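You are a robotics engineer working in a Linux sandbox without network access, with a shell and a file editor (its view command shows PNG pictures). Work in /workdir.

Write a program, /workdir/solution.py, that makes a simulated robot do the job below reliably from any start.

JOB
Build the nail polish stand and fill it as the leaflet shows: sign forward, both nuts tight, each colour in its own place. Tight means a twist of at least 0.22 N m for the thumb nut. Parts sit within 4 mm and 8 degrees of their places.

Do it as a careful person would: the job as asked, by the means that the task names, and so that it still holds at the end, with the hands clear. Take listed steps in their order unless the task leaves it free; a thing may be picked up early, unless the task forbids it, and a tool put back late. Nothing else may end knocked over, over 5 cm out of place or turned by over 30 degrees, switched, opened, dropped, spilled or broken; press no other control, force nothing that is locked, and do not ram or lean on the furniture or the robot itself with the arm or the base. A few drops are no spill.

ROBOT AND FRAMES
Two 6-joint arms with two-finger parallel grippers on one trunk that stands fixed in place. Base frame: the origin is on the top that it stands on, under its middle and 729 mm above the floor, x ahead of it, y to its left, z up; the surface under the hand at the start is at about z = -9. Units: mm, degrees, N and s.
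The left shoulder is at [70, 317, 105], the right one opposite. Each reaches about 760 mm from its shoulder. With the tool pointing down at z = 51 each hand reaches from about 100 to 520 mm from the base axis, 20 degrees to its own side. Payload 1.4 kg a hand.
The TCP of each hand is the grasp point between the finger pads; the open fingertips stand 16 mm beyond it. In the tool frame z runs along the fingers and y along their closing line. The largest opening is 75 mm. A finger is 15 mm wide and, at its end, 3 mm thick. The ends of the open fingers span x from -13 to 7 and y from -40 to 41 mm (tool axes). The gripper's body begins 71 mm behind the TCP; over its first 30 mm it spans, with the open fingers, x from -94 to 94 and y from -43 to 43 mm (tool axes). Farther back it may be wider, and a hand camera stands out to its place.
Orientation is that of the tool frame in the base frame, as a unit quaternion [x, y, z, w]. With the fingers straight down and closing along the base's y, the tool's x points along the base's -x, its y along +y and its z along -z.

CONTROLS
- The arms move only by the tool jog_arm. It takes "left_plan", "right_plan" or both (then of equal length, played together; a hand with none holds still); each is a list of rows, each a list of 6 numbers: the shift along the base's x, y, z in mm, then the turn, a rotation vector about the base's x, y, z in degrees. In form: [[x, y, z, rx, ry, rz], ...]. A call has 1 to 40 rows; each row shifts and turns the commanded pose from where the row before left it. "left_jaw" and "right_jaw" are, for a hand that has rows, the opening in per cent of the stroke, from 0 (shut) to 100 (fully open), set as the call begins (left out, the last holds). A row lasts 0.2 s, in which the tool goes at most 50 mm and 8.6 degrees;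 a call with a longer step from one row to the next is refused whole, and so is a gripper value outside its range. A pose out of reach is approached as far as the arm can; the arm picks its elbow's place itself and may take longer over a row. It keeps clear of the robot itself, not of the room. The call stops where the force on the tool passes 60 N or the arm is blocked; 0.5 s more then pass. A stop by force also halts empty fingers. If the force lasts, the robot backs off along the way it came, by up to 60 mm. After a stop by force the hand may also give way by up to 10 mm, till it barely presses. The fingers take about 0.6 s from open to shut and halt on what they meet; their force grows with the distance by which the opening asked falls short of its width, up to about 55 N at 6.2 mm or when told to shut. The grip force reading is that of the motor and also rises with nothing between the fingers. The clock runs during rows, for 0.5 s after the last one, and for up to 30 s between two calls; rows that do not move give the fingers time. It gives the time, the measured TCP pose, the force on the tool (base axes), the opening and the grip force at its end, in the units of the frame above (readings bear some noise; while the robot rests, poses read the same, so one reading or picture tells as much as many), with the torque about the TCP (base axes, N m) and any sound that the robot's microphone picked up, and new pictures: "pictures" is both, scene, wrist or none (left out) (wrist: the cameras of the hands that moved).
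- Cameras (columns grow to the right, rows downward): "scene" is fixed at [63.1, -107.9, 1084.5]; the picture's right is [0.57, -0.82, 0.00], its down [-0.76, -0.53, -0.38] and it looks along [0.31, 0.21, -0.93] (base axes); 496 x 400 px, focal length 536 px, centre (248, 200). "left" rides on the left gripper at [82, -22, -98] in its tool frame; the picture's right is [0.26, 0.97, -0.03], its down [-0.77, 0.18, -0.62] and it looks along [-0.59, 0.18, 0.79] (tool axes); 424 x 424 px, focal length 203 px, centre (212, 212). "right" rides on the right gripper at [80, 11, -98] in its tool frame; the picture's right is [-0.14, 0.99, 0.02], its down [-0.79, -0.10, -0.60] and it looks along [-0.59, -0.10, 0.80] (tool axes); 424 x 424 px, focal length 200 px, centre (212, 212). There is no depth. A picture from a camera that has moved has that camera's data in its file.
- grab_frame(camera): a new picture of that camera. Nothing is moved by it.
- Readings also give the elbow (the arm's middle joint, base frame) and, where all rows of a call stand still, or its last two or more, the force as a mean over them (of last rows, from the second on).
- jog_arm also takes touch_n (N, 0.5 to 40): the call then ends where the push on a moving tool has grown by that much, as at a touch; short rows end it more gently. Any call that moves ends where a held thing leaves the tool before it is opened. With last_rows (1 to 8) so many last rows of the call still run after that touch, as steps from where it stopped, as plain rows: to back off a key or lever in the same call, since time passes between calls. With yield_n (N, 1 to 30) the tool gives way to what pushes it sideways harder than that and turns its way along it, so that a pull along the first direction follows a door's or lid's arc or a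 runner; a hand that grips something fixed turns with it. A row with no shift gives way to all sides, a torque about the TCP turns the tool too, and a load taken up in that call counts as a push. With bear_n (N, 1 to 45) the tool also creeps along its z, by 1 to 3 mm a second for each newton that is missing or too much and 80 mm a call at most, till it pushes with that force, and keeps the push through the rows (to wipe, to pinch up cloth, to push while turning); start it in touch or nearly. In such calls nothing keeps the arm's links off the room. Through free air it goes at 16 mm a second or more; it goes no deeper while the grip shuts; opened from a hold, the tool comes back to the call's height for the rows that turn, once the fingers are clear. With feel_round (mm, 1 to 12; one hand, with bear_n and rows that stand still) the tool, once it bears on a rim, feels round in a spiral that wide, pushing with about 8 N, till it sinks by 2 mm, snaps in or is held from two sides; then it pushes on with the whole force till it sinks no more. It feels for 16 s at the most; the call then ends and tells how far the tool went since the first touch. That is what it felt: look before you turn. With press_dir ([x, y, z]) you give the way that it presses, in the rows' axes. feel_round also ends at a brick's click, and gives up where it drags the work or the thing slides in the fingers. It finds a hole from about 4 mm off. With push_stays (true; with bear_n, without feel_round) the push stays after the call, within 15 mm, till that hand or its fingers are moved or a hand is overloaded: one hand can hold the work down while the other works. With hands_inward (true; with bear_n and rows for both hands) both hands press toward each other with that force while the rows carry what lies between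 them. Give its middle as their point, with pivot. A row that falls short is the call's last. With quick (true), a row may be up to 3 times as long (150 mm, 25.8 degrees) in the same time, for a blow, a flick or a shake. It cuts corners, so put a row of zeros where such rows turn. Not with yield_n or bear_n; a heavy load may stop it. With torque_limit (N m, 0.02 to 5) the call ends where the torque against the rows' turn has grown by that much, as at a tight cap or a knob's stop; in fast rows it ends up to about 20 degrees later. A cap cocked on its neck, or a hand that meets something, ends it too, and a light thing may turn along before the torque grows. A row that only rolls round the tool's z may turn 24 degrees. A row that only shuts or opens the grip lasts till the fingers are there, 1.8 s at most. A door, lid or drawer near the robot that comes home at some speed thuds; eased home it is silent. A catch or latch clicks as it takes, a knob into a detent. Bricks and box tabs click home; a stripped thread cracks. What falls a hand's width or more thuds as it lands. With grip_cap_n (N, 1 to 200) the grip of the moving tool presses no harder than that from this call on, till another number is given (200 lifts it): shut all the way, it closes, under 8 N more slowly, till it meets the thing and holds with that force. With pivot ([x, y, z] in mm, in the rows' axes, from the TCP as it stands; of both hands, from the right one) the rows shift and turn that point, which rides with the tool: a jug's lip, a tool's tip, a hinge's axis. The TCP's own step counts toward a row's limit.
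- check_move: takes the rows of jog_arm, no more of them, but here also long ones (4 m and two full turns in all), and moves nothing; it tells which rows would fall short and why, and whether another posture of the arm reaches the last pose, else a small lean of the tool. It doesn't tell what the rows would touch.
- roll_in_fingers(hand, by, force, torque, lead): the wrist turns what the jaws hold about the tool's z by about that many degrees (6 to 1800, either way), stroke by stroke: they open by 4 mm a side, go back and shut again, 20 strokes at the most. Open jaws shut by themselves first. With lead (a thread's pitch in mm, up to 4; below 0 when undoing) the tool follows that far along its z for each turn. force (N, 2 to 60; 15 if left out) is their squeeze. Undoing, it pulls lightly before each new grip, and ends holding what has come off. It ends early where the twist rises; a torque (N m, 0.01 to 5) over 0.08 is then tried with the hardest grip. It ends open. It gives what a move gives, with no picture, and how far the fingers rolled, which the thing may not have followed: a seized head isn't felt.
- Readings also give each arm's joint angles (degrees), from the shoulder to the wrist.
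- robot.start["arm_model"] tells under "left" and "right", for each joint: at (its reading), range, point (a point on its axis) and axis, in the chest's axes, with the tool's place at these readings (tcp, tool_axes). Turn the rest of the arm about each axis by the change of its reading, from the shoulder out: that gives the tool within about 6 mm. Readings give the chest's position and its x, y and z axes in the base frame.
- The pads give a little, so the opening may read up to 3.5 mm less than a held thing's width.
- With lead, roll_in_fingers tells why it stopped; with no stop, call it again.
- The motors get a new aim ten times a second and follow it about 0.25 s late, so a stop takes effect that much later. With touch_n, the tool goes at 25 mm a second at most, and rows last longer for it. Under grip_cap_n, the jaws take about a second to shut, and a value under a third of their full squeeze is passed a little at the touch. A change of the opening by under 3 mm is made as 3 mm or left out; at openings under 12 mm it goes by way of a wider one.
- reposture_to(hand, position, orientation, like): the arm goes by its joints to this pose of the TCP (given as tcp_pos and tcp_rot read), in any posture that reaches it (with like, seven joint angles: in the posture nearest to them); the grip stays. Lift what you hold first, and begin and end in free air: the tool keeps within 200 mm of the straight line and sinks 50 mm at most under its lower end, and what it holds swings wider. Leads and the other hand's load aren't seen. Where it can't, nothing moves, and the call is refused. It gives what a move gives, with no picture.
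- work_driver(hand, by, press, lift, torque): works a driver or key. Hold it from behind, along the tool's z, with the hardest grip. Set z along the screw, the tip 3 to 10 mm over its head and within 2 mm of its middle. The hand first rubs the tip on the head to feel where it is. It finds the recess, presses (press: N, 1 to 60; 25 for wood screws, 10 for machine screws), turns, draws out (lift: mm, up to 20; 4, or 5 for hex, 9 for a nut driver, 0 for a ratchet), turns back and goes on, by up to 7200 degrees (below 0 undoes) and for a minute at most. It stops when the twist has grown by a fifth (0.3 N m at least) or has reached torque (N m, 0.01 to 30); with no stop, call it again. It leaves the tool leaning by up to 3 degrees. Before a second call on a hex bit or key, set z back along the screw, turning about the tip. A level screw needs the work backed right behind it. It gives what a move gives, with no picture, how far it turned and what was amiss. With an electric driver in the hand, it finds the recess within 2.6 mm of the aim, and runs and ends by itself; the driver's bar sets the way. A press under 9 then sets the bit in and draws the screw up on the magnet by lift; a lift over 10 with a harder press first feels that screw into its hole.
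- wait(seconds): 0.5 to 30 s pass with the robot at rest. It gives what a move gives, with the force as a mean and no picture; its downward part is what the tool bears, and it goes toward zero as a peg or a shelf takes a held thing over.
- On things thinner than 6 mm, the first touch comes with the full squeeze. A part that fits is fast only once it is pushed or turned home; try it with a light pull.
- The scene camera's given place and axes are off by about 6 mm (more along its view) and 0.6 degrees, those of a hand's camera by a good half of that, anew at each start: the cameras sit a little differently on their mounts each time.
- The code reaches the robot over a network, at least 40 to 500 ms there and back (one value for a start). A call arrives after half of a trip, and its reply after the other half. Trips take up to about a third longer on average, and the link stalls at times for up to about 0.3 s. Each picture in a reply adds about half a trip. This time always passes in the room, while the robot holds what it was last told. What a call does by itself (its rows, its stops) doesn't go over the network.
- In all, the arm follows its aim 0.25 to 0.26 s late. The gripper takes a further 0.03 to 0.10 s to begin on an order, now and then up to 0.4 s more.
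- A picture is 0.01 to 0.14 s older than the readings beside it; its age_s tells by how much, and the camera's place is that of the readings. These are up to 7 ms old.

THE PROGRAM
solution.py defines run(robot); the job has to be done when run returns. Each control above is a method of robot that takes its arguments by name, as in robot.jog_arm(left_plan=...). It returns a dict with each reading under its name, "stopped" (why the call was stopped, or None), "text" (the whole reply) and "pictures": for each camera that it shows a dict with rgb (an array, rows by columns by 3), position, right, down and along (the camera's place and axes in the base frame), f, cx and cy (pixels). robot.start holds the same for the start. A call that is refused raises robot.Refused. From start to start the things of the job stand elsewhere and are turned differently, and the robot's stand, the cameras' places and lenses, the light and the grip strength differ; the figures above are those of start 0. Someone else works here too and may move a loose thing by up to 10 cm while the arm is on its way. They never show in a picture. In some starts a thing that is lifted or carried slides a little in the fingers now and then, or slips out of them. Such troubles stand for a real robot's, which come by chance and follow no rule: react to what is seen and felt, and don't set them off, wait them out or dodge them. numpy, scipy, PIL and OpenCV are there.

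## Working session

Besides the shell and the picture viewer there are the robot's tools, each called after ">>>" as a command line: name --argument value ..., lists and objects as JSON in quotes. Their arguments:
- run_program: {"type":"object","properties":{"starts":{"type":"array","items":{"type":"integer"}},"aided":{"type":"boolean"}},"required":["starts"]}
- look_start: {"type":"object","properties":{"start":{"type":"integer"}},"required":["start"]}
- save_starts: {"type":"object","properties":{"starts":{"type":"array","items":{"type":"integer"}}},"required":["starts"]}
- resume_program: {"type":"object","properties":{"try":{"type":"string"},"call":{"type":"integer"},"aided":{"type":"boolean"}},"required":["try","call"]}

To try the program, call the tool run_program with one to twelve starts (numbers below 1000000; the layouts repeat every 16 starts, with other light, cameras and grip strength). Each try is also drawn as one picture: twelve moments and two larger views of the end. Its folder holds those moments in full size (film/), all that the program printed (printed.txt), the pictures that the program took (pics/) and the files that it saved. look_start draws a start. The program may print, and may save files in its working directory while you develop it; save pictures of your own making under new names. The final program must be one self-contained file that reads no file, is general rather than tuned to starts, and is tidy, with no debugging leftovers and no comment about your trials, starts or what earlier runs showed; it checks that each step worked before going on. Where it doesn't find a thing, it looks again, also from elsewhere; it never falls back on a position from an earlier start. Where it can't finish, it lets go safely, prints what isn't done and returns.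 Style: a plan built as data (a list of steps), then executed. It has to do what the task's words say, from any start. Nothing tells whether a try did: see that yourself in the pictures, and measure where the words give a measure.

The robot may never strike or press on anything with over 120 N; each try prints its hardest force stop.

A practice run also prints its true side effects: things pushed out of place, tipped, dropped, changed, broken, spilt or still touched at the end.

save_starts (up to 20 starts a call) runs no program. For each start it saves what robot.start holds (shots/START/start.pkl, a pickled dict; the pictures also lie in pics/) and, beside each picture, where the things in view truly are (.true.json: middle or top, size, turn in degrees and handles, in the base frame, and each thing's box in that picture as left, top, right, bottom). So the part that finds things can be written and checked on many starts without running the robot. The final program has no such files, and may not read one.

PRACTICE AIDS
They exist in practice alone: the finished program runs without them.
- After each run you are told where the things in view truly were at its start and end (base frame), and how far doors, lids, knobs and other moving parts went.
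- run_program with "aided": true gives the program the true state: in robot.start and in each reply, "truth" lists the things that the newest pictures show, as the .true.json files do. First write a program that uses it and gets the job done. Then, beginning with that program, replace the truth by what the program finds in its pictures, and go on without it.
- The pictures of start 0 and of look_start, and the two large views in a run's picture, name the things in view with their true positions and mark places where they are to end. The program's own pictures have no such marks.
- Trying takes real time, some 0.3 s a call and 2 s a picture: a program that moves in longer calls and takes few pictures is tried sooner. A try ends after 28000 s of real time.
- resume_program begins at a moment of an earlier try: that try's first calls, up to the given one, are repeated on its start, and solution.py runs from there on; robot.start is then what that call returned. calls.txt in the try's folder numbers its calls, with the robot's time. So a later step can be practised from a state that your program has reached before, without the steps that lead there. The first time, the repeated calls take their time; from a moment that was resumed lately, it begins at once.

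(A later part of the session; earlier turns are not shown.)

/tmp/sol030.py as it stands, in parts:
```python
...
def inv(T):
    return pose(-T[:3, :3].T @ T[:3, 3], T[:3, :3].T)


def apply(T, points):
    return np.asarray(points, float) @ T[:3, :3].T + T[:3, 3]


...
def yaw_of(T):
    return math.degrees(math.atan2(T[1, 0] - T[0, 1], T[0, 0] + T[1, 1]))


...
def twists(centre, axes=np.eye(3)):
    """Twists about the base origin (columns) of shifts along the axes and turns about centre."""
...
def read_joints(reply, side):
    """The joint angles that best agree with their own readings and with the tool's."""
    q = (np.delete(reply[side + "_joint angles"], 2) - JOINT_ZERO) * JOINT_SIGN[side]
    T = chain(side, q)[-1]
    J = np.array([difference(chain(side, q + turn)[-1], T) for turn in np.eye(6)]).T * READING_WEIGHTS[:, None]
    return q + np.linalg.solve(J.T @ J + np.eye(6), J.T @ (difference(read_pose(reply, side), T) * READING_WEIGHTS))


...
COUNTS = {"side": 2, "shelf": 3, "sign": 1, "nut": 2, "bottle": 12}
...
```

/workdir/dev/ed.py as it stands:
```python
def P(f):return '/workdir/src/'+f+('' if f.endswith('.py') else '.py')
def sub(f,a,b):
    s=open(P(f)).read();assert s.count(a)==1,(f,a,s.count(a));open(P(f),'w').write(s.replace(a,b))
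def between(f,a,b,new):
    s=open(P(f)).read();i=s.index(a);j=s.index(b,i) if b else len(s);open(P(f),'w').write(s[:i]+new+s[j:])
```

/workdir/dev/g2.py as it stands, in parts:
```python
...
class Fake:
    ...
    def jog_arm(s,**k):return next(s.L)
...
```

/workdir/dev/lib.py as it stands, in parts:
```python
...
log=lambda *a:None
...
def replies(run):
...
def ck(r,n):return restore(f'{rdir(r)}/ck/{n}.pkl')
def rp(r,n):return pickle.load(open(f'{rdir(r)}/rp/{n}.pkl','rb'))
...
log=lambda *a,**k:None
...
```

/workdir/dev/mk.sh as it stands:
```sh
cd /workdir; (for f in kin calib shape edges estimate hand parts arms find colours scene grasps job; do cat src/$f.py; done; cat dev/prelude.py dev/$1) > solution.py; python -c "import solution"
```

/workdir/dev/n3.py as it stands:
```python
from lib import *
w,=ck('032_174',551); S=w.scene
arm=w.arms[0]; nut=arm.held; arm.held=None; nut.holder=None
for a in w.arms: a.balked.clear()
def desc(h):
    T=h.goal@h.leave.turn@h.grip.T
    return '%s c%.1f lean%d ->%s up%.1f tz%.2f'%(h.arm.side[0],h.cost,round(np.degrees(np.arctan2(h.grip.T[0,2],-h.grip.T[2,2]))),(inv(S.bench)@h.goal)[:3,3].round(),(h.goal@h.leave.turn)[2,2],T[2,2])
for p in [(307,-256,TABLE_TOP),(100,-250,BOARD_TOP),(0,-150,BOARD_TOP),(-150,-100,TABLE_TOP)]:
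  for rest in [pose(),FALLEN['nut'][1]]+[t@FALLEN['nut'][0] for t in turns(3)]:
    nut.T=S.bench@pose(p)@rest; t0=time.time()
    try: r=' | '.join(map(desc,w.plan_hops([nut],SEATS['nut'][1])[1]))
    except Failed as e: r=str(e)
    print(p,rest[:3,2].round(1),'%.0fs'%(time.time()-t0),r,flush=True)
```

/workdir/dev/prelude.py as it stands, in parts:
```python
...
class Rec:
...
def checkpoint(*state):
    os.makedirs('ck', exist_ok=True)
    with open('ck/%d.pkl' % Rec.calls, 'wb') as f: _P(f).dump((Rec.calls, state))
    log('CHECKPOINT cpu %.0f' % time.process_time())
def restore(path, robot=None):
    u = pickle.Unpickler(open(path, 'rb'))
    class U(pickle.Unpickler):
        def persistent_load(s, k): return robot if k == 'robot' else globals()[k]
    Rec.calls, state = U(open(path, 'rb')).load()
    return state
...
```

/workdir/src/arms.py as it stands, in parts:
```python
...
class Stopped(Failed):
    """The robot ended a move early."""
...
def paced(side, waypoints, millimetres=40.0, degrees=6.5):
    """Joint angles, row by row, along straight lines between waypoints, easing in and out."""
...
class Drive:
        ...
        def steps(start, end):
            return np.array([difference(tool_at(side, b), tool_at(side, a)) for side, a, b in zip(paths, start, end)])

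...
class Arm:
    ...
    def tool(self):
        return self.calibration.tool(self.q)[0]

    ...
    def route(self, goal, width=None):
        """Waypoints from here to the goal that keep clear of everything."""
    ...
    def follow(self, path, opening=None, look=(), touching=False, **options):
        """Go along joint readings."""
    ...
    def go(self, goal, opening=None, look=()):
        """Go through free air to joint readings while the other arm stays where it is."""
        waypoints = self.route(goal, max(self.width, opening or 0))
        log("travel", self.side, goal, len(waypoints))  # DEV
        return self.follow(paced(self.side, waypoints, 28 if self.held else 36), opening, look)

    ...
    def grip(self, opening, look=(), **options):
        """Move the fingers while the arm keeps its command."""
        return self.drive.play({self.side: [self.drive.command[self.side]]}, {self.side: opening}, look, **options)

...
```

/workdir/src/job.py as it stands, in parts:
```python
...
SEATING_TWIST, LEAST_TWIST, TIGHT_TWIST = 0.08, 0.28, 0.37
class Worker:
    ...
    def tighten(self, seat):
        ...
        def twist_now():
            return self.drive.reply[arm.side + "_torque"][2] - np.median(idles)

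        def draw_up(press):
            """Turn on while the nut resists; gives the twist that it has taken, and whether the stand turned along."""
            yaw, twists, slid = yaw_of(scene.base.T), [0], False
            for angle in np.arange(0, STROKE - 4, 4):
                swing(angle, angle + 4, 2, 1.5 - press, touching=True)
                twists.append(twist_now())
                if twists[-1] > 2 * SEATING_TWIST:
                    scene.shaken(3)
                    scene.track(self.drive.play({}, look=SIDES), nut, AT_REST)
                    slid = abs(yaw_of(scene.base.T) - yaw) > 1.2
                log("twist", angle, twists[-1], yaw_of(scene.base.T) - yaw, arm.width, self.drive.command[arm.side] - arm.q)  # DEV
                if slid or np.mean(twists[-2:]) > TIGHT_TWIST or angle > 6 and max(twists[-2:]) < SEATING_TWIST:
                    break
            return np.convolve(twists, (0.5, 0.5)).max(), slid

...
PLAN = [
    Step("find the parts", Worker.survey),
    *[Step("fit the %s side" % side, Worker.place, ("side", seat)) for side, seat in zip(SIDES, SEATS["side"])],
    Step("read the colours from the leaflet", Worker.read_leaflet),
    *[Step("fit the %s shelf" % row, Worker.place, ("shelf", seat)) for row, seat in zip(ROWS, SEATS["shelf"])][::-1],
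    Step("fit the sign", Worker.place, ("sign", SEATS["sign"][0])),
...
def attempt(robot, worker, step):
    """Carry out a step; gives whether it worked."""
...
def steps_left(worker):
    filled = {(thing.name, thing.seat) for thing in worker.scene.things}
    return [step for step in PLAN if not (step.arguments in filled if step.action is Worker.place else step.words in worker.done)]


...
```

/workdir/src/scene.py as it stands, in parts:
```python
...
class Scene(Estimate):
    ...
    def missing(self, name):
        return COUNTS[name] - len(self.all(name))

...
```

```bash
cd /workdir; grep -e twist -e idle runs/032_start160/log.txt | tail -42 | cut -c1-100; cd dev; python - <<'E'
from lib import *
R=replies('032_160')
for n in range(740,784):
    d=R[n]
    if 'left_joint angles' in d: print(n,d['left_joint angles'][-1],d['left_torque'][2],end=' | ')
E
```

```text
697 1463 twist 4.00 0.08 0.01 23.40 [ 0.59 -0.62  0.42 -0.37 -0.68 -1.53]
698 1465 twist 8.00 -0.01 0.01 23.00 [ 0.63 -0.65  0.49 -0.48 -0.71 -1.27]
699 1466 twist 12.00 -0.12 0.01 22.60 [ 0.83 -0.44  0.25 -0.3  -0.84 -0.68]
701 1470 idle 0.09 24.20 17.50
706 1477 twist 0.00 0.17 0.01 23.80 [ 0.67 -0.52  0.36 -0.61 -0.85 -1.95]
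707 1480 twist 4.00 0.14 0.01 23.80 [ 0.69 -0.32  0.08 -0.19 -0.82 -1.87]
708 1481 twist 8.00 0.05 0.01 23.00 [ 0.72 -0.31  0.08 -0.1  -0.82 -1.28]
709 1482 twist 12.00 -0.09 0.01 22.60 [ 0.83 -0.37  0.16 -0.18 -0.86 -0.64]
711 1486 idle 0.15 24.20 16.70
716 1494 twist 0.00 0.17 0.00 23.80 [ 0.65 -0.57  0.06 -0.48 -1.08 -2.17]
717 1496 twist 4.00 0.15 0.00 23.80 [ 0.6  -0.79  0.34 -0.67 -0.72 -1.92]
718 1498 twist 8.00 0.12 0.00 23.40 [ 0.57 -0.75  0.28 -0.48 -0.58 -1.27]
719 1499 twist 12.00 -0.01 0.00 23.00 [ 0.62 -0.82  0.33 -0.5  -0.79 -1.18]
720 1500 twist 16.00 0.00 0.00 22.20 [ 0.73 -0.51  0.03 -0.08 -0.9  -0.9 ]
725 1506 twist 0.00 0.22 0.02 23.80 [ 0.57 -0.76  0.56 -0.87 -0.64 -2.21]
727 1509 twist 4.00 0.21 0.02 23.80 [ 0.7  -0.48  0.18 -0.34 -0.9  -1.86]
728 1511 twist 8.00 0.13 0.02 23.40 [ 0.9  -0.83  0.57 -0.7  -1.15 -1.93]
729 1512 twist 12.00 -0.02 0.02 23.00 [ 0.72 -0.58  0.26 -0.37 -0.71 -1.14]
730 1514 twist 16.00 -0.09 0.02 22.20 [ 0.73 -0.49  0.2  -0.35 -0.48 -0.36]
735 1520 twist 0.00 0.26 0.02 23.80 [ 0.87 -0.65  0.77 -0.96 -1.22 -2.4 ]
737 1522 twist 4.00 0.23 0.03 23.80 [ 0.88 -0.66  0.72 -0.84 -1.28 -2.42]
738 1525 twist 8.00 0.07 0.03 23.40 [ 0.76 -0.51  0.56 -0.54 -1.03 -1.97]
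739 1526 twist 12.00 0.04 0.03 23.00 [ 0.89 -0.48  0.49 -0.39 -1.15 -1.07]
744 1532 twist 0.00 0.27 -0.00 23.80 [ 0.63 -0.59  0.48 -0.62 -1.   -2.33]
746 1535 twist 4.00 0.24 -0.02 23.80 [ 0.58 -0.59  0.47 -0.42 -0.76 -1.98]
748 1538 twist 8.00 0.18 -0.05 23.80 [ 0.84 -0.67  0.52 -0.41 -1.19 -2.14]
749 1540 twist 12.00 0.05 -0.05 23.40 [ 0.8  -0.61  0.46 -0.41 -1.12 -1.4 ]
750 1541 twist 16.00 -0.07 -0.05 22.60 [ 0.82 -0.77  0.72 -0.73 -0.98 -1.04]
755 1548 twist 0.00 0.36 -0.00 23.80 [ 0.74 -0.62  0.6  -1.01 -1.08 -2.62]
757 1551 twist 4.00 0.23 -0.01 23.80 [ 0.59 -0.63  0.55 -0.64 -0.68 -2.35]
759 1554 twist 8.00 0.24 -0.04 23.80 [ 0.75 -0.6   0.53 -0.57 -0.94 -2.07]
760 1556 twist 12.00 0.05 -0.04 23.40 [ 0.85 -0.51  0.41 -0.38 -0.97 -1.58]
761 1557 twist 16.00 0.01 -0.04 23.00 [ 0.81 -0.79  0.75 -0.72 -0.93 -1.3 ]
766 1563 twist 0.00 0.35 0.03 23.80 [ 0.78 -0.48  0.35 -0.71 -1.02 -2.58]
768 1566 twist 4.00 0.30 0.04 23.80 [ 0.83 -0.7   0.58 -0.72 -0.99 -2.8 ]
770 1569 twist 8.00 0.25 0.02 23.80 [ 0.66 -0.48  0.33 -0.38 -0.91 -2.3 ]
772 1572 twist 12.00 0.19 0.01 23.80 [ 0.77 -0.79  0.64 -0.65 -0.98 -2.16]
773 1574 twist 16.00 0.08 0.01 23.40 [ 0.93 -0.83  0.71 -0.67 -1.01 -1.58]
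774 1575 twist 20.00 -0.02 0.01 22.60 [ 0.96 -0.78  0.69 -0.82 -0.95 -0.87]
775 1576 twist 24.00 0.03 0.01 22.20 [ 0.89 -0.7   0.66 -0.85 -0.66 -0.67]
781 1583 twist 0.00 0.49 0.02 23.80 [ 0.86 -0.91  0.99 -1.33 -1.1  -3.13]
783 1586 twist 4.00 0.35 -0.01 23.80 [ 0.84 -0.67  0.68 -0.89 -0.98 -3.18]Traceback (most recent call last):
  File "<stdin>", line 2, in <module>
  File "/workdir/dev/lib.py", line 24, in replies
    for blk in open(glob.glob(f'/workdir/runs/{run}*/replies.txt')[0]).read()[1:].split('\n#'):
                    ~~~~~~~~~~~~~~~~~~~~~~~~~~~~~~~~~~~~~~~~~~~~~~^^^
IndexError: list index out of range
```

```bash
cd /workdir/dev && python - <<'E'
from ed import *
sub('job','''            yaw, twists, slid = yaw_of(scene.base.T), [0], False
''','''            yaw, twists, widths, slid = yaw_of(scene.base.T), [0], [], False
''')
sub('job','''                twists.append(twist_now())
''','''                twists.append(twist_now())
                widths.append(arm.width)
''')
sub('job','''                if slid or np.mean(twists[-2:]) > TIGHT_TWIST or angle > 6 and max(twists[-2:]) < SEATING_TWIST:
''','''                runs_free = angle > 6 and max(twists[-2:]) < SEATING_TWIST and np.ptp(widths[-3:]) < 0.3
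                if slid or runs_free or np.mean(twists[-2:]) > TIGHT_TWIST:
''')
E
cat > e5.py <<'E'
def run(robot):
    r=Rec(robot); start=int(os.getcwd().split('start')[-1].split('_')[0]); rng=np.random.default_rng(start)
    kinds={'nut','bottle'}|({'side'} if start%16 in (2,7) else {'shelf'} if start%16 in (3,8) else set())
    armed=[False]; go=Arm.go
    def dropping(self,goal,opening=None,look=()):
        if not (self.held and armed[0]): return go(self,goal,opening,look)
        armed[0]=False
        path=paced(self.side,self.route(goal,self.width),28); k=int(len(path)*rng.uniform(.2,.85))+1
        self.follow(path[:k]); log('DROP',self.held.name,apply(inv(self.scene.bench)@self.tool,self.held.middle))
        self.follow(path[k-1:k+2],self.width+10); self.grip(0)
        raise Stopped('dropped on purpose')
    Arm.go=dropping
    try:
        resumed=robot.start['time_s']>1
        w=restore('/workdir/runs/032_start174/ck/551.pkl',r)[0] if resumed else Worker(r)
        w.vain_searches=0
        if resumed or start==157: kinds=set()
        n=collections.Counter(); skip={s for s in PLAN if 'tighten' in s.words or 'filled' in s.words or 'pocket' in s.words and (resumed or s.words[12:] not in ('1 of the back row','3 of the back row','4 of the middle row'))}
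        if start==157: skip=set(PLAN[3:])
        while (steps:=[s for s in steps_left(w) if s not in skip]):
            s=steps[0]; armed[0]=s.action is Worker.place and s.arguments[0] in kinds and (n[s]==0 or armed[0])
            n[s]+=1
            if attempt(r,w,s): w.done.add(s.words)
            elif n[s]>4 or w.vain_searches:
                print('GIVEN UP'); log('GIVEN UP'); skip.add(s); w.vain_searches=0
                r.jog_arm(left_plan=[[0]*6],right_plan=[[0]*6],pictures='both')
                if not s.arguments or s.arguments[0] not in ('nut','bottle') or w.scene.missing('bottle'): break
                COUNTS['nut']-=w.scene.missing('nut')
        checkpoint(w)
    except Exception: log(traceback.format_exc());print(traceback.format_exc()[-200:])
E
python n3.py | head -2 | cut -c1-250; sh mk.sh e5.py; cat > n5.py <<'E'
from lib import *
w,=ck('032_174',551); S=w.scene; arm=w.arms[0]
d=rp('032_174',548); w.drive.reply=d; w.drive.q['left']=read_joints(d,'left')
t0=time.time(); way=arm.route(np.array([-23.73,0.71,-8.96,-12.4,-11.87,-23.27])); print(time.time()-t0)
for q in paced('left',way,28): print((inv(S.bench)@arm.calibration.tool(q)[0])[:3,3].round(),end=' ')
E
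python n5.py
```

```text
(307, -256, -28.3) [0. 0. 1.] 0s l c6.1 lean35 ->[  67. -100.  157.] up1.0 tz-0.82
(307, -256, -28.3) [ 0. -0. -1.] 9s l c11.4 lean-145 ->[ -35. -320.   -2.] up-1.0 tz-0.82 | l c10.6 lean145 ->[ -30. -356.   -5.] up-0.2 tz-0.71 | r c4.8 lean75 ->[  67. -100.  157.] up1.0 tz-0.26
0.25168919563293457
[ 168. -258.   40.] [ 169. -258.   66.] [ 167. -256.   92.] [ 166. -255.   99.] [ 164. -251.  104.] [ 156. -238.  120.] [ 147. -225.  134.] [ 138. -211.  148.] [ 135. -207.  152.] [ 132. -201.  156.] [ 122. -181.  169.] [ 111. -161.  181.] [  98. -141.  190.] [  84. -121.  197.] [  69. -102.  203.] [ 64. -96. 204.] Traceback (most recent call last):
  File "/workdir/dev/n3.py", line 13, in <module>
    print(p,rest[:3,2].round(1),'%.0fs'%(time.time()-t0),r,flush=True)
    ~~~~~^^^^^^^^^^^^^^^^^^^^^^^^^^^^^^^^^^^^^^^^^^^^^^^^^^^^^^^^^^^^^
BrokenPipeError: [Errno 32] Broken pipe
Exception ignored on flushing sys.stdout:
BrokenPipeError: [Errno 32] Broken pipe
```

>>> run_program --starts '[157,161,162,163,164,165,167,168,171,175,176]' --aided true

```text
start 157: the program ran to its end; ended at 295 s after 133 calls; force stops 0; side effects: none; picture: runs/033_start157/film.png
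truly, at the start (base frame, mm): stepped side middle [388.0, 262.0, 92.0], turned 14.0 degrees; stepped side middle [448.0, 278.0, 92.0], turned 14.0 degrees; polish shelf middle [343.0, -194.0, 26.0], turned 104.0 degrees; polish shelf middle [418.0, -169.0, 26.0], turned 104.0 degrees; polish shelf middle [479.0, -170.0, 26.0], turned 101.0 degrees; header sign middle [558.0, -151.0, 41.0], turned 90.0 degrees; display polish bottle middle [342.0, 449.0, 45.0], turned 128.0 degrees; display polish bottle middle [263.0, 501.0, 45.0], turned -147.0 degrees; display polish bottle middle [388.0, 436.0, 45.0], turned -21.0 degrees; display polish bottle middle [187.0, 492.0, 45.0], turned -34.0 degrees; display polish bottle middle [210.0, 421.0, 45.0], turned 54.0 degrees; display polish bottle middle [271.0, 648.0, 12.0], turned -168.0 degrees; display polish bottle middle [253.0, 417.0, 45.0], turned 69.0 degrees; display polish bottle middle [240.0, 558.0, 45.0], turned 20.0 degrees; display polish bottle middle [122.0, 395.0, 45.0], turned -65.0 degrees; display polish bottle middle [155.0, 540.0, 45.0], turned -176.0 degrees
truly, at the end (base frame, mm): stepped side middle [228.0, 337.0, 108.0], turned -76.0 degrees; stepped side middle [277.0, 143.0, 108.0], turned -76.0 degrees; polish shelf middle [343.0, -194.0, 26.0], turned 104.0 degrees; polish shelf middle [418.0, -169.0, 26.0], turned 104.0 degrees; polish shelf middle [479.0, -170.0, 26.0], turned 101.0 degrees; header sign middle [558.0, -151.0, 41.0], turned 90.0 degrees; display polish bottle middle [263.0, 501.0, 45.0], turned -147.0 degrees; display polish bottle middle [388.0, 436.0, 45.0], turned -21.0 degrees; display polish bottle middle [187.0, 492.0, 45.0], turned -34.0 degrees; display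 polish bottle middle [412.0, 375.0, 45.0], turned 147.0 degrees; display polish bottle middle [210.0, 421.0, 45.0], turned 54.0 degrees; display polish bottle middle [271.0, 648.0, 12.0], turned -168.0 degrees; display polish bottle middle [240.0, 558.0, 45.0], turned 20.0 degrees; display polish bottle middle [122.0, 395.0, 45.0], turned -65.0 degrees; thumb nut middle [482.0, -9.0, 17.0], turned -71.0 degrees; thumb nut middle [429.0, 131.0, 17.0], turned -49.0 degrees

start 161: the program ran to its end; ended at 2400 s after 810 calls; force stops 0; side effects: none; picture: runs/033_start161/film.png
truly, at the start (base frame, mm): stepped side middle [454.0, 74.0, 86.0], turned -3.0 degrees; stepped side middle [499.0, 85.0, 86.0], turned -1.0 degrees; polish shelf middle [280.0, -342.0, 19.0], turned 87.0 degrees; polish shelf middle [345.0, -339.0, 19.0], turned 85.0 degrees; polish shelf middle [420.0, -359.0, 19.0], turned -100.0 degrees; header sign middle [498.0, -334.0, 35.0], turned -92.0 degrees; display polish bottle middle [325.0, 376.0, 38.0], turned 25.0 degrees; display polish bottle middle [510.0, 189.0, 38.0], turned 59.0 degrees; display polish bottle middle [419.0, 401.0, 38.0], turned 88.0 degrees; display polish bottle middle [506.0, 398.0, 38.0], turned -159.0 degrees; display polish bottle middle [523.0, 327.0, 38.0], turned 104.0 degrees; display polish bottle middle [240.0, 385.0, 38.0], turned -114.0 degrees; display polish bottle middle [452.0, 221.0, 38.0], turned 69.0 degrees; display polish bottle middle [437.0, 331.0, 38.0], turned 110.0 degrees; display polish bottle middle [313.0, 326.0, 38.0], turned 169.0 degrees; display polish bottle middle [424.0, 261.0, 38.0], turned 107.0 degrees
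truly, at the end (base frame, mm): stepped side middle [323.0, 193.0, 102.0], turned -93.0 degrees; stepped side middle [313.0, -6.0, 102.0], turned -93.0 degrees; polish shelf middle [265.0, 96.0, 51.0], turned -93.0 degrees; header sign middle [384.0, 89.0, 187.0], turned -93.0 degrees; display polish bottle middle [325.0, 376.0, 38.0], turned 25.0 degrees; display polish bottle middle [419.0, 401.0, 38.0], turned 88.0 degrees; display polish bottle middle [506.0, 398.0, 38.0], turned -159.0 degrees; display polish bottle middle [523.0, 327.0, 38.0], turned 104.0 degrees; display polish bottle middle [240.0, 385.0, 38.0], turned -114.0 degrees; display polish bottle middle [452.0, 221.0, 38.0], turned 69.0 degrees; display polish bottle middle [424.0, 261.0, 38.0], turned 107.0 degrees; display polish bottle middle [381.0, 248.0, 30.0], turned -5.0 degrees; display polish bottle middle [368.0, 312.0, 38.0], turned 89.0 degrees; thumb nut middle [429.0, -6.0, 15.0], turned -121.0 degrees; polish stand base middle [318.0, 94.0, 20.0], turned -93.0 degrees; polish stand board middle [367.0, -21.0, 6.0], turned -93.0 degrees
Trying to put on the left nut: dropped on purpose.
Trying to put on the left nut: a nut is not where it was.
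Trying to put on the right nut: no grip brings the nut to its place.
Trying to put on the right nut: no grip brings the nut to its place.
Trying to put on the right nut: no grip brings the nut to its place.
Trying to put on the right nut: no grip brings the nut to its place.
Trying to put on the right nut: no grip brings the nut to its place.
GIVEN UP
Trying to fill pocket 1 of the back row: dropped on purpose.
Trying to fill pocket 1 of the back row: a bottle is not where it was.
Trying to fill pocket 1 of the back row: no grip brings the bottle to its place.
Trying to fill pocket 1 of the back row: no grip brings the bottle to its place.
Trying to fill pocket 1 of the back row: no grip brings the bottle to its place.
GIVEN UP
Trying to fill pocket 3 of the back row: dropped on purpose.
Trying to fill pocket 3 of the back row: no grip brings the bottle to its place.
Trying to fill pocket 3 of the back row: no grip brings the bottle to its place.
Trying to fill pocket 3 of the back row: no grip brings the bottle to its place.
Trying to fill pocket 3 of the back row: no grip brings the bottle to its place.
GIVEN UP
Trying to fill pocket 4 of the middle row: dropped on purpose.
Trying to fill pocket 4 of the middle row: no grip brings the bottle to its place.
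Trying to fill pocket 4 of the middle row: no grip brings the bottle to its place.
Trying to fill pocket 4 of the middle row: no grip brings the bottle to its place.
Trying to fill pocket 4 of the middle row: no grip brings the bottle to its place.
GIVEN UP

start 162: the simulator could not run this start; take another

start 163: the program ran to its end; ended at 1908 s after 690 calls; force stops 0; side effects: none; picture: runs/033_start163/film.png
truly, at the start (base frame, mm): stepped side middle [397.0, 107.0, 84.0], turned 2.0 degrees; stepped side middle [456.0, 115.0, 84.0], turned 4.0 degrees; polish shelf middle [285.0, -308.0, 18.0], turned 88.0 degrees; polish shelf middle [354.0, -331.0, 18.0], turned -97.0 degrees; polish shelf middle [433.0, -319.0, 18.0], turned 92.0 degrees; header sign middle [496.0, -296.0, 33.0], turned 100.0 degrees; display polish bottle middle [421.0, 449.0, 37.0], turned 19.0 degrees; display polish bottle middle [387.0, 262.0, 37.0], turned 64.0 degrees; display polish bottle middle [262.0, 391.0, 37.0], turned 27.0 degrees; display polish bottle middle [405.0, 353.0, 37.0], turned 90.0 degrees; display polish bottle middle [454.0, 294.0, 37.0], turned 118.0 degrees; display polish bottle middle [180.0, 295.0, 37.0], turned 128.0 degrees; display polish bottle middle [340.0, 421.0, 37.0], turned 58.0 degrees; display polish bottle middle [317.0, 376.0, 37.0], turned 2.0 degrees; display polish bottle middle [266.0, 284.0, 37.0], turned -1.0 degrees; display polish bottle middle [460.0, 380.0, 37.0], turned 24.0 degrees
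truly, at the end (base frame, mm): stepped side middle [272.0, 220.0, 100.0], turned -88.0 degrees; stepped side middle [279.0, 20.0, 100.0], turned -88.0 degrees; polish shelf middle [83.0, 139.0, 2.0], turned -131.0 degrees; polish shelf middle [223.0, 118.0, 50.0], turned 92.0 degrees; polish shelf middle [433.0, -319.0, 18.0], turned 92.0 degrees; header sign middle [496.0, -296.0, 33.0], turned 100.0 degrees; display polish bottle middle [421.0, 449.0, 37.0], turned 19.0 degrees; display polish bottle middle [262.0, 391.0, 37.0], turned 27.0 degrees; display polish bottle middle [405.0, 353.0, 37.0], turned 90.0 degrees; display polish bottle middle [454.0, 294.0, 37.0], turned 118.0 degrees; display polish bottle middle [180.0, 295.0, 37.0], turned 128.0 degrees; display polish bottle middle [340.0, 421.0, 37.0], turned 58.0 degrees; display polish bottle middle [317.0, 376.0, 37.0], turned 2.0 degrees; display polish bottle middle [266.0, 284.0, 37.0], turned -1.0 degrees; display polish bottle middle [460.0, 380.0, 37.0], turned 24.0 degrees; display polish bottle middle [215.0, 419.0, 37.0], turned 158.0 degrees
Trying to fit the front shelf: dropped on purpose.
Trying to fit the middle shelf: a shelf is not where it was.
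Trying to fit the middle shelf: a shelf is nowhere to be seen.
GIVEN UP

start 164: the program ran to its end; ended at 1417 s after 586 calls; force stops 0; side effects: none; picture: runs/033_start164/film.png
truly, at the start (base frame, mm): stepped side middle [489.0, 43.0, 85.0], turned -12.0 degrees; stepped side middle [534.0, 53.0, 85.0], turned -7.0 degrees; polish shelf middle [271.0, -344.0, 19.0], turned 83.0 degrees; polish shelf middle [344.0, -353.0, 19.0], turned 83.0 degrees; polish shelf middle [421.0, -350.0, 19.0], turned 88.0 degrees; header sign middle [476.0, -392.0, 34.0], turned 85.0 degrees; display polish bottle middle [485.0, 181.0, 38.0], turned -102.0 degrees; display polish bottle middle [356.0, 398.0, 38.0], turned 111.0 degrees; display polish bottle middle [480.0, 338.0, 38.0], turned 117.0 degrees; display polish bottle middle [327.0, 312.0, 38.0], turned -161.0 degrees; display polish bottle middle [487.0, 380.0, 38.0], turned 25.0 degrees; display polish bottle middle [562.0, 261.0, 38.0], turned -157.0 degrees; display polish bottle middle [519.0, 159.0, 38.0], turned 104.0 degrees; display polish bottle middle [466.0, 274.0, 38.0], turned -105.0 degrees; display polish bottle middle [406.0, 242.0, 38.0], turned 33.0 degrees; display polish bottle middle [540.0, 196.0, 38.0], turned -137.0 degrees
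truly, at the end (base frame, mm): stepped side middle [350.0, 187.0, 101.0], turned -97.0 degrees; stepped side middle [326.0, -11.0, 101.0], turned -97.0 degrees; polish shelf middle [285.0, 95.0, 51.0], turned -97.0 degrees; polish shelf middle [329.0, 89.0, 76.0], turned -97.0 degrees; polish shelf middle [372.0, 84.0, 101.0], turned -97.0 degrees; header sign middle [404.0, 80.0, 186.0], turned -97.0 degrees; display polish bottle middle [512.0, 203.0, 38.0], turned 153.0 degrees; display polish bottle middle [356.0, 398.0, 38.0], turned 111.0 degrees; display polish bottle middle [480.0, 338.0, 38.0], turned 117.0 degrees; display polish bottle middle [327.0, 313.0, 38.0], turned -161.0 degrees; display polish bottle middle [487.0, 380.0, 38.0], turned 25.0 degrees; display polish bottle middle [561.0, 263.0, 38.0], turned -157.0 degrees; display polish bottle middle [544.0, 157.0, 38.0], turned 7.0 degrees; display polish bottle middle [329.0, 288.0, 17.0], turned -114.0 degrees; display polish bottle middle [566.0, 240.0, 17.0], turned 126.0 degrees; display polish bottle middle [324.0, 238.0, 17.0], turned 111.0 degrees
Trying to fit the back shelf: stopped in row 6 (right hand): the held thing left the tool; the commanded pose is now the measured one.
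Trying to put on the left nut: dropped on purpose.
Trying to put on the left nut: the nut does not go in.
Trying to put on the right nut: dropped on purpose.
Trying to put on the right nut: the nut looks different from close by.
Trying to put on the right nut: the nut looks different from close by.
Trying to put on the right nut: right hand would fall short: row 3, 4, 5, 6, 7, 8 (row 3: joint 3 at its end (1 is at the shoulder); short by 3.0 mm and 3.0 degrees; no clear posture reaches the last pose from here; it does with the tool turned by [-2.0, 1.0, -15.0] degrees about the base axes).
Trying to put on the right nut: the nut looks different from close by.
GIVEN UP
Trying to fill pocket 1 of the back row: dropped on purpose.
Trying to fill pocket 1 of the back row: no grip brings the bottle to its place.
Trying to fill pocket 1 of the back row: no grip brings the bottle to its place.
Trying to fill pocket 1 of the back row: no grip brings the bottle to its place.
Trying to fill pocket 1 of the back row: no grip brings the bottle to its place.
GIVEN UP
Trying to fill pocket 3 of the back row: dropped on purpose.
Trying to fill pocket 3 of the back row: no grip brings the bottle to its place.
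Trying to fill pocket 3 of the back row: no grip brings the bottle to its place.
Trying to fill pocket 3 of the back row: no grip brings the bottle to its place.
Trying to fill pocket 3 of the back row: no grip brings the bottle to its place.
GIVEN UP
Trying to fill pocket 4 of the middle row: dropped on purpose.
Trying to fill pocket 4 of the middle row: a bottle is not where it was.
Trying to fill pocket 4 of the middle row: no grip brings the bottle to its place.
Trying to fill pocket 4 of the middle row: no grip brings the bottle to its place.
Trying to fill pocket 4 of the middle row: no grip brings the bottle to its place.
GIVEN UP

start 165: the program ran to its end; ended at 1735 s after 668 calls; force stops 0; side effects: none; picture: runs/033_start165/film.png
truly, at the start (base frame, mm): stepped side middle [440.0, 62.0, 87.0], turned -12.0 degrees; stepped side middle [520.0, 51.0, 87.0], turned -12.0 degrees; polish shelf middle [229.0, -306.0, 21.0], turned 83.0 degrees; polish shelf middle [304.0, -344.0, 21.0], turned 70.0 degrees; polish shelf middle [375.0, -345.0, 21.0], turned 72.0 degrees; header sign middle [453.0, -346.0, 36.0], turned 70.0 degrees; display polish bottle middle [528.0, 168.0, 40.0], turned -57.0 degrees; display polish bottle middle [309.0, 432.0, 40.0], turned -167.0 degrees; display polish bottle middle [349.0, 300.0, 40.0], turned 128.0 degrees; display polish bottle middle [512.0, 208.0, 40.0], turned 175.0 degrees; display polish bottle middle [469.0, 182.0, 40.0], turned -152.0 degrees; display polish bottle middle [289.0, 321.0, 40.0], turned 119.0 degrees; display polish bottle middle [453.0, 396.0, 40.0], turned 30.0 degrees; display polish bottle middle [444.0, 282.0, 40.0], turned -119.0 degrees; display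 polish bottle middle [527.0, 295.0, 40.0], turned 13.0 degrees; display polish bottle middle [417.0, 324.0, 40.0], turned -42.0 degrees
truly, at the end (base frame, mm): stepped side middle [348.0, 201.0, 103.0], turned -102.0 degrees; stepped side middle [307.0, 5.0, 103.0], turned -102.0 degrees; polish shelf middle [363.0, 96.0, 102.0], turned 78.0 degrees; polish shelf middle [275.0, 114.0, 53.0], turned 78.0 degrees; polish shelf middle [319.0, 105.0, 78.0], turned 78.0 degrees; header sign middle [394.0, 89.0, 188.0], turned -102.0 degrees; display polish bottle middle [528.0, 168.0, 40.0], turned -57.0 degrees; display polish bottle middle [309.0, 432.0, 40.0], turned -167.0 degrees; display polish bottle middle [349.0, 300.0, 40.0], turned 128.0 degrees; display polish bottle middle [512.0, 208.0, 40.0], turned 175.0 degrees; display polish bottle middle [469.0, 182.0, 40.0], turned -152.0 degrees; display polish bottle middle [289.0, 321.0, 40.0], turned 119.0 degrees; display polish bottle middle [453.0, 396.0, 40.0], turned 30.0 degrees; display polish bottle middle [322.0, 142.0, 93.0], turned 165.0 degrees; display polish bottle middle [375.0, 163.0, 135.0], turned -104.0 degrees; display polish bottle middle [417.0, 324.0, 40.0], turned -42.0 degrees
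Trying to put on the left nut: dropped on purpose.
Trying to put on the right nut: the nut looks different from close by.
Trying to put on the right nut: the nut looks different from close by.
Trying to put on the right nut: dropped on purpose.
Trying to fill pocket 1 of the back row: dropped on purpose.
Trying to fill pocket 3 of the back row: dropped on purpose.
Trying to fill pocket 4 of the middle row: dropped on purpose.
Trying to fill pocket 4 of the middle row: no grip brings the bottle to its place.
Trying to fill pocket 4 of the middle row: no grip brings the bottle to its place.
Trying to fill pocket 4 of the middle row: no grip brings the bottle to its place.
Trying to fill pocket 4 of the middle row: no grip brings the bottle to its place.
GIVEN UP

start 167: the program ran to its end; ended at 1399 s after 541 calls; force stops 0; side effects: none; picture: runs/033_start167/film.png
truly, at the start (base frame, mm): stepped side middle [423.0, 140.0, 93.0], turned -5.0 degrees; stepped side middle [470.0, 154.0, 93.0], turned -7.0 degrees; polish shelf middle [226.0, -282.0, 27.0], turned 77.0 degrees; polish shelf middle [302.0, -294.0, 27.0], turned 84.0 degrees; polish shelf middle [381.0, -293.0, 27.0], turned 86.0 degrees; header sign middle [450.0, -272.0, 42.0], turned 78.0 degrees; display polish bottle middle [345.0, 392.0, 46.0], turned 16.0 degrees; display polish bottle middle [245.0, 492.0, 46.0], turned 138.0 degrees; display polish bottle middle [353.0, 334.0, 46.0], turned -81.0 degrees; display polish bottle middle [482.0, 464.0, 46.0], turned 150.0 degrees; display polish bottle middle [250.0, 398.0, 46.0], turned -115.0 degrees; display polish bottle middle [442.0, 240.0, 46.0], turned 179.0 degrees; display polish bottle middle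 [503.0, 328.0, 46.0], turned -134.0 degrees; display polish bottle middle [273.0, 455.0, 46.0], turned 72.0 degrees; display polish bottle middle [430.0, 448.0, 46.0], turned -86.0 degrees; display polish bottle middle [381.0, 435.0, 46.0], turned -146.0 degrees
truly, at the end (base frame, mm): stepped side middle [446.0, 99.0, 57.0], turned -49.0 degrees; stepped side middle [517.0, 149.0, 63.0], turned -6.0 degrees; polish shelf middle [226.0, -282.0, 27.0], turned 77.0 degrees; polish shelf middle [302.0, -294.0, 27.0], turned 84.0 degrees; polish shelf middle [381.0, -293.0, 27.0], turned 86.0 degrees; header sign middle [535.0, -279.0, 6.0], turned 103.0 degrees; display polish bottle middle [345.0, 392.0, 46.0], turned 16.0 degrees; display polish bottle middle [245.0, 492.0, 46.0], turned 138.0 degrees; display polish bottle middle [353.0, 334.0, 46.0], turned -81.0 degrees; display polish bottle middle [482.0, 464.0, 46.0], turned 150.0 degrees; display polish bottle middle [250.0, 398.0, 46.0], turned -115.0 degrees; display polish bottle middle [442.0, 240.0, 46.0], turned 179.0 degrees; display polish bottle middle [503.0, 328.0, 46.0], turned -134.0 degrees; display polish bottle middle [273.0, 455.0, 46.0], turned 72.0 degrees; display polish bottle middle [430.0, 448.0, 46.0], turned -86.0 degrees; display polish bottle middle [381.0, 435.0, 46.0], turned -146.0 degrees
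Trying to fit the left side: dropped on purpose.
Trying to fit the left side: a side is not where it was.
Trying to fit the left side: the side slipped in the fingers.
Trying to fit the left side: the side slipped in the fingers.
Trying to fit the left side: the fingers missed the side.
GIVEN UP

start 168: the program ran to its end; ended at 1379 s after 474 calls; force stops 0; side effects: none; picture: runs/033_start168/film.png
truly, at the start (base frame, mm): stepped side middle [421.0, 150.0, 85.0], turned -1.0 degrees; stepped side middle [483.0, 149.0, 85.0], turned -1.0 degrees; polish shelf middle [237.0, -279.0, 19.0], turned 74.0 degrees; polish shelf middle [337.0, -274.0, 19.0], turned 89.0 degrees; polish shelf middle [394.0, -293.0, 19.0], turned 91.0 degrees; header sign middle [468.0, -285.0, 34.0], turned 80.0 degrees; display polish bottle middle [246.0, 488.0, 38.0], turned 130.0 degrees; display polish bottle middle [487.0, 393.0, 38.0], turned -66.0 degrees; display polish bottle middle [345.0, 313.0, 38.0], turned 124.0 degrees; display polish bottle middle [200.0, 422.0, 38.0], turned 64.0 degrees; display polish bottle middle [454.0, 287.0, 38.0], turned -163.0 degrees; display polish bottle middle [195.0, 491.0, 38.0], turned -39.0 degrees; display polish bottle middle [190.0, 361.0, 38.0], turned 54.0 degrees; display polish bottle middle [370.0, 380.0, 38.0], turned 12.0 degrees; display polish bottle middle [477.0, 462.0, 38.0], turned 137.0 degrees; display polish bottle middle [440.0, 360.0, 38.0], turned 10.0 degrees
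truly, at the end (base frame, mm): stepped side middle [286.0, 264.0, 101.0], turned -91.0 degrees; stepped side middle [283.0, 64.0, 101.0], turned -91.0 degrees; polish shelf middle [232.0, 164.0, 51.0], turned 89.0 degrees; polish shelf middle [337.0, -274.0, 19.0], turned 89.0 degrees; polish shelf middle [456.0, -148.0, 30.0], turned 87.0 degrees; header sign middle [469.0, -286.0, 34.0], turned 80.0 degrees; display polish bottle middle [246.0, 488.0, 38.0], turned 130.0 degrees; display polish bottle middle [487.0, 393.0, 38.0], turned -66.0 degrees; display polish bottle middle [345.0, 313.0, 38.0], turned 124.0 degrees; display polish bottle middle [200.0, 422.0, 38.0], turned 64.0 degrees; display polish bottle middle [454.0, 287.0, 38.0], turned -163.0 degrees; display polish bottle middle [195.0, 491.0, 38.0], turned -39.0 degrees; display polish bottle middle [190.0, 361.0, 38.0], turned 54.0 degrees; display polish bottle middle [370.0, 380.0, 38.0], turned 12.0 degrees; display polish bottle middle [477.0, 462.0, 38.0], turned 137.0 degrees; display polish bottle middle [440.0, 360.0, 38.0], turned 10.0 degrees
Trying to fit the front shelf: dropped on purpose.
Trying to fit the middle shelf: dropped on purpose.
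Trying to fit the middle shelf: a shelf is nowhere to be seen.
GIVEN UP

start 171: the program ran to its end; ended at 1382 s after 552 calls; force stops 0; side effects: none; picture: runs/033_start171/film.png
truly, at the start (base frame, mm): stepped side middle [450.0, 72.0, 92.0], turned -12.0 degrees; stepped side middle [530.0, 80.0, 92.0], turned -11.0 degrees; polish shelf middle [249.0, -295.0, 26.0], turned 81.0 degrees; polish shelf middle [311.0, -310.0, 26.0], turned -103.0 degrees; polish shelf middle [382.0, -315.0, 26.0], turned -101.0 degrees; header sign middle [437.0, -344.0, 41.0], turned 80.0 degrees; display polish bottle middle [505.0, 253.0, 45.0], turned 123.0 degrees; display polish bottle middle [427.0, 311.0, 45.0], turned 138.0 degrees; display polish bottle middle [345.0, 365.0, 45.0], turned -39.0 degrees; display polish bottle middle [402.0, 405.0, 45.0], turned -41.0 degrees; display polish bottle middle [428.0, 370.0, 45.0], turned 106.0 degrees; display polish bottle middle [358.0, 459.0, 45.0], turned -117.0 degrees; display polish bottle middle [539.0, 202.0, 45.0], turned -29.0 degrees; display polish bottle middle [540.0, 344.0, 45.0], turned 105.0 degrees; display polish bottle middle [559.0, 420.0, 45.0], turned 106.0 degrees; display polish bottle middle [490.0, 336.0, 45.0], turned -65.0 degrees
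truly, at the end (base frame, mm): stepped side middle [357.0, 228.0, 108.0], turned -101.0 degrees; stepped side middle [318.0, 32.0, 108.0], turned -101.0 degrees; polish shelf middle [329.0, 131.0, 83.0], turned 79.0 degrees; polish shelf middle [285.0, 140.0, 58.0], turned -101.0 degrees; polish shelf middle [372.0, 123.0, 108.0], turned -101.0 degrees; header sign middle [404.0, 118.0, 193.0], turned -101.0 degrees; display polish bottle middle [565.0, 242.0, 24.0], turned 102.0 degrees; display polish bottle middle [427.0, 311.0, 45.0], turned 138.0 degrees; display polish bottle middle [345.0, 365.0, 45.0], turned -39.0 degrees; display polish bottle middle [402.0, 405.0, 45.0], turned -41.0 degrees; display polish bottle middle [428.0, 370.0, 45.0], turned 106.0 degrees; display polish bottle middle [358.0, 459.0, 45.0], turned -117.0 degrees; display polish bottle middle [539.0, 202.0, 45.0], turned -28.0 degrees; display polish bottle middle [316.0, 64.0, 116.0], turned 9.0 degrees; display polish bottle middle [519.0, 283.0, 24.0], turned 138.0 degrees; display polish bottle middle [386.0, 190.0, 141.0], turned -48.0 degrees
Trying to put on the left nut: dropped on purpose.
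Trying to put on the right nut: dropped on purpose.
Trying to fill pocket 1 of the back row: dropped on purpose.
Trying to fill pocket 1 of the back row: a bottle is not where it was.
Trying to fill pocket 3 of the back row: dropped on purpose.
Trying to fill pocket 3 of the back row: no grip brings the bottle to its place.
Trying to fill pocket 3 of the back row: no grip brings the bottle to its place.
Trying to fill pocket 3 of the back row: no grip brings the bottle to its place.
Trying to fill pocket 3 of the back row: no grip brings the bottle to its place.
GIVEN UP
Trying to fill pocket 4 of the middle row: dropped on purpose.

start 175: the program ran to its end; ended at 2228 s after 734 calls; force stops 0; side effects: ps purple on the floor; picture: runs/033_start175/film.png
truly, at the start (base frame, mm): stepped side middle [426.0, 102.0, 87.0], turned -14.0 degrees; stepped side middle [506.0, 87.0, 87.0], turned -10.0 degrees; polish shelf middle [232.0, -267.0, 21.0], turned 80.0 degrees; polish shelf middle [308.0, -288.0, 21.0], turned -97.0 degrees; polish shelf middle [370.0, -321.0, 21.0], turned 80.0 degrees; header sign middle [417.0, -339.0, 36.0], turned -102.0 degrees; display polish bottle middle [514.0, 422.0, 40.0], turned -104.0 degrees; display polish bottle middle [382.0, 289.0, 40.0], turned -113.0 degrees; display polish bottle middle [498.0, 202.0, 40.0], turned 7.0 degrees; display polish bottle middle [308.0, 338.0, 40.0], turned -81.0 degrees; display polish bottle middle [548.0, 292.0, 40.0], turned 5.0 degrees; display polish bottle middle [303.0, 292.0, 40.0], turned 104.0 degrees; display polish bottle middle [447.0, 359.0, 40.0], turned 145.0 degrees; display polish bottle middle [319.0, 462.0, 40.0], turned -34.0 degrees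; display polish bottle middle [360.0, 401.0, 40.0], turned 107.0 degrees; display polish bottle middle [464.0, 426.0, 40.0], turned -5.0 degrees
truly, at the end (base frame, mm): stepped side middle [329.0, 231.0, 103.0], turned -100.0 degrees; stepped side middle [296.0, 33.0, 103.0], turned -100.0 degrees; polish shelf middle [303.0, 134.0, 78.0], turned 80.0 degrees; polish shelf middle [261.0, 141.0, 53.0], turned -100.0 degrees; polish shelf middle [348.0, 126.0, 103.0], turned -100.0 degrees; display polish bottle middle [514.0, 422.0, 40.0], turned -104.0 degrees; display polish bottle middle [385.0, 292.0, 40.0], turned -110.0 degrees; display polish bottle middle [490.0, 197.0, 40.0], turned 24.0 degrees; display polish bottle middle [308.0, 338.0, 40.0], turned -81.0 degrees; display polish bottle middle [505.0, 246.0, 19.0], turned -34.0 degrees; display polish bottle middle [298.0, 299.0, 40.0], turned 124.0 degrees; display polish bottle middle [447.0, 359.0, 40.0], turned 145.0 degrees; display polish bottle middle [344.0, 103.0, 136.0], turned -106.0 degrees; display polish bottle middle [464.0, 426.0, 40.0], turned -5.0 degrees; display polish bottle middle [379.0, 338.0, 40.0], turned -64.0 degrees; polish stand board middle [348.0, 13.0, 7.0], turned -100.0 degrees
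Trying to put on the left nut: dropped on purpose.
Trying to put on the right nut: no grip brings the nut to its place.
Trying to put on the right nut: no grip brings the nut to its place.
Trying to put on the right nut: no grip brings the nut to its place.
Trying to put on the right nut: no grip brings the nut to its place.
Trying to put on the right nut: no grip brings the nut to its place.
GIVEN UP
Trying to fill pocket 1 of the back row: dropped on purpose.
Trying to fill pocket 1 of the back row: no grip brings the bottle to its place.
Trying to fill pocket 1 of the back row: no grip brings the bottle to its place.
Trying to fill pocket 1 of the back row: no grip brings the bottle to its place.
Trying to fill pocket 1 of the back row: no grip brings the bottle to its place.
GIVEN UP
Trying to fill pocket 3 of the back row: dropped on purpose.
Trying to fill pocket 4 of the middle row: a bottle is not where it was.
Trying to fill pocket 4 of the middle row: a bottle is nowhere to be seen.
GIVEN UP

start 176: the program ran to its end; ended at 1596 s after 612 calls; force stops 0; side effects: none; picture: runs/033_start176/film.png
truly, at the start (base frame, mm): stepped side middle [393.0, 265.0, 92.0], turned 12.0 degrees; stepped side middle [424.0, 255.0, 85.0], turned 6.0 degrees; polish shelf middle [303.0, -195.0, 18.0], turned 98.0 degrees; polish shelf middle [383.0, -162.0, 18.0], turned 95.0 degrees; polish shelf middle [473.0, -143.0, 18.0], turned -82.0 degrees; header sign middle [545.0, -130.0, 34.0], turned -89.0 degrees; display polish bottle middle [393.0, 384.0, 37.0], turned 37.0 degrees; display polish bottle middle [327.0, 475.0, 37.0], turned 44.0 degrees; display polish bottle middle [358.0, 523.0, 37.0], turned 131.0 degrees; display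 polish bottle middle [236.0, 484.0, 37.0], turned 154.0 degrees; display polish bottle middle [323.0, 433.0, 37.0], turned -95.0 degrees; display polish bottle middle [117.0, 440.0, 37.0], turned 28.0 degrees; display polish bottle middle [396.0, 479.0, 37.0], turned -54.0 degrees; display polish bottle middle [114.0, 395.0, 37.0], turned -89.0 degrees; display polish bottle middle [245.0, 559.0, 37.0], turned 115.0 degrees; display polish bottle middle [281.0, 419.0, 37.0], turned 127.0 degrees
truly, at the end (base frame, mm): stepped side middle [228.0, 342.0, 101.0], turned -78.0 degrees; stepped side middle [269.0, 146.0, 101.0], turned -78.0 degrees; polish shelf middle [197.0, 233.0, 50.0], turned 102.0 degrees; polish shelf middle [240.0, 243.0, 75.0], turned 102.0 degrees; polish shelf middle [283.0, 252.0, 100.0], turned -78.0 degrees; header sign middle [314.0, 257.0, 186.0], turned -78.0 degrees; display polish bottle middle [416.0, 464.0, 16.0], turned -3.0 degrees; display polish bottle middle [331.0, 479.0, 37.0], turned 48.0 degrees; display polish bottle middle [358.0, 523.0, 37.0], turned 131.0 degrees; display polish bottle middle [236.0, 484.0, 37.0], turned 154.0 degrees; display polish bottle middle [326.0, 429.0, 37.0], turned -97.0 degrees; display polish bottle middle [117.0, 440.0, 37.0], turned 28.0 degrees; display polish bottle middle [396.0, 479.0, 37.0], turned -54.0 degrees; display polish bottle middle [254.0, 177.0, 108.0], turned 58.0 degrees; display polish bottle middle [319.0, 457.0, 16.0], turned 84.0 degrees; display polish bottle middle [281.0, 419.0, 37.0], turned 127.0 degrees
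Trying to fit the front shelf: the right arm has no free way.
Trying to put on the left nut: dropped on purpose.
Trying to put on the right nut: no grip brings the nut to its place.
Trying to put on the right nut: no grip brings the nut to its place.
Trying to put on the right nut: no grip brings the nut to its place.
Trying to put on the right nut: no grip brings the nut to its place.
Trying to put on the right nut: no grip brings the nut to its place.
GIVEN UP
Trying to fill pocket 1 of the back row: dropped on purpose.
Trying to fill pocket 1 of the back row: no grip brings the bottle to its place.
Trying to fill pocket 1 of the back row: no grip brings the bottle to its place.
Trying to fill pocket 1 of the back row: no grip brings the bottle to its place.
Trying to fill pocket 1 of the back row: no grip brings the bottle to its place.
GIVEN UP
Trying to fill pocket 3 of the back row: dropped on purpose.
Trying to fill pocket 4 of the middle row: left hand would fall short: row 6 (row 6: the arm would meet the robot's body; short by 6.0 mm and 0.0 degrees; no clear posture reaches the last pose from here; it does with the tool turned by [-11.0, -10.0, 0.0] degrees about the base axes).
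Trying to fill pocket 4 of the middle row: left hand would fall short: row 5, 6 (row 5: the arm would meet the robot's body; short by 4.0 mm and 0.0 degrees; no clear posture reaches the last pose from here; it does with the tool turned by [-11.0, -11.0, 0.0] degrees about the base axes).
Trying to fill pocket 4 of the middle row: dropped on purpose.
Trying to fill pocket 4 of the middle row: the bottle slipped in the fingers.
```

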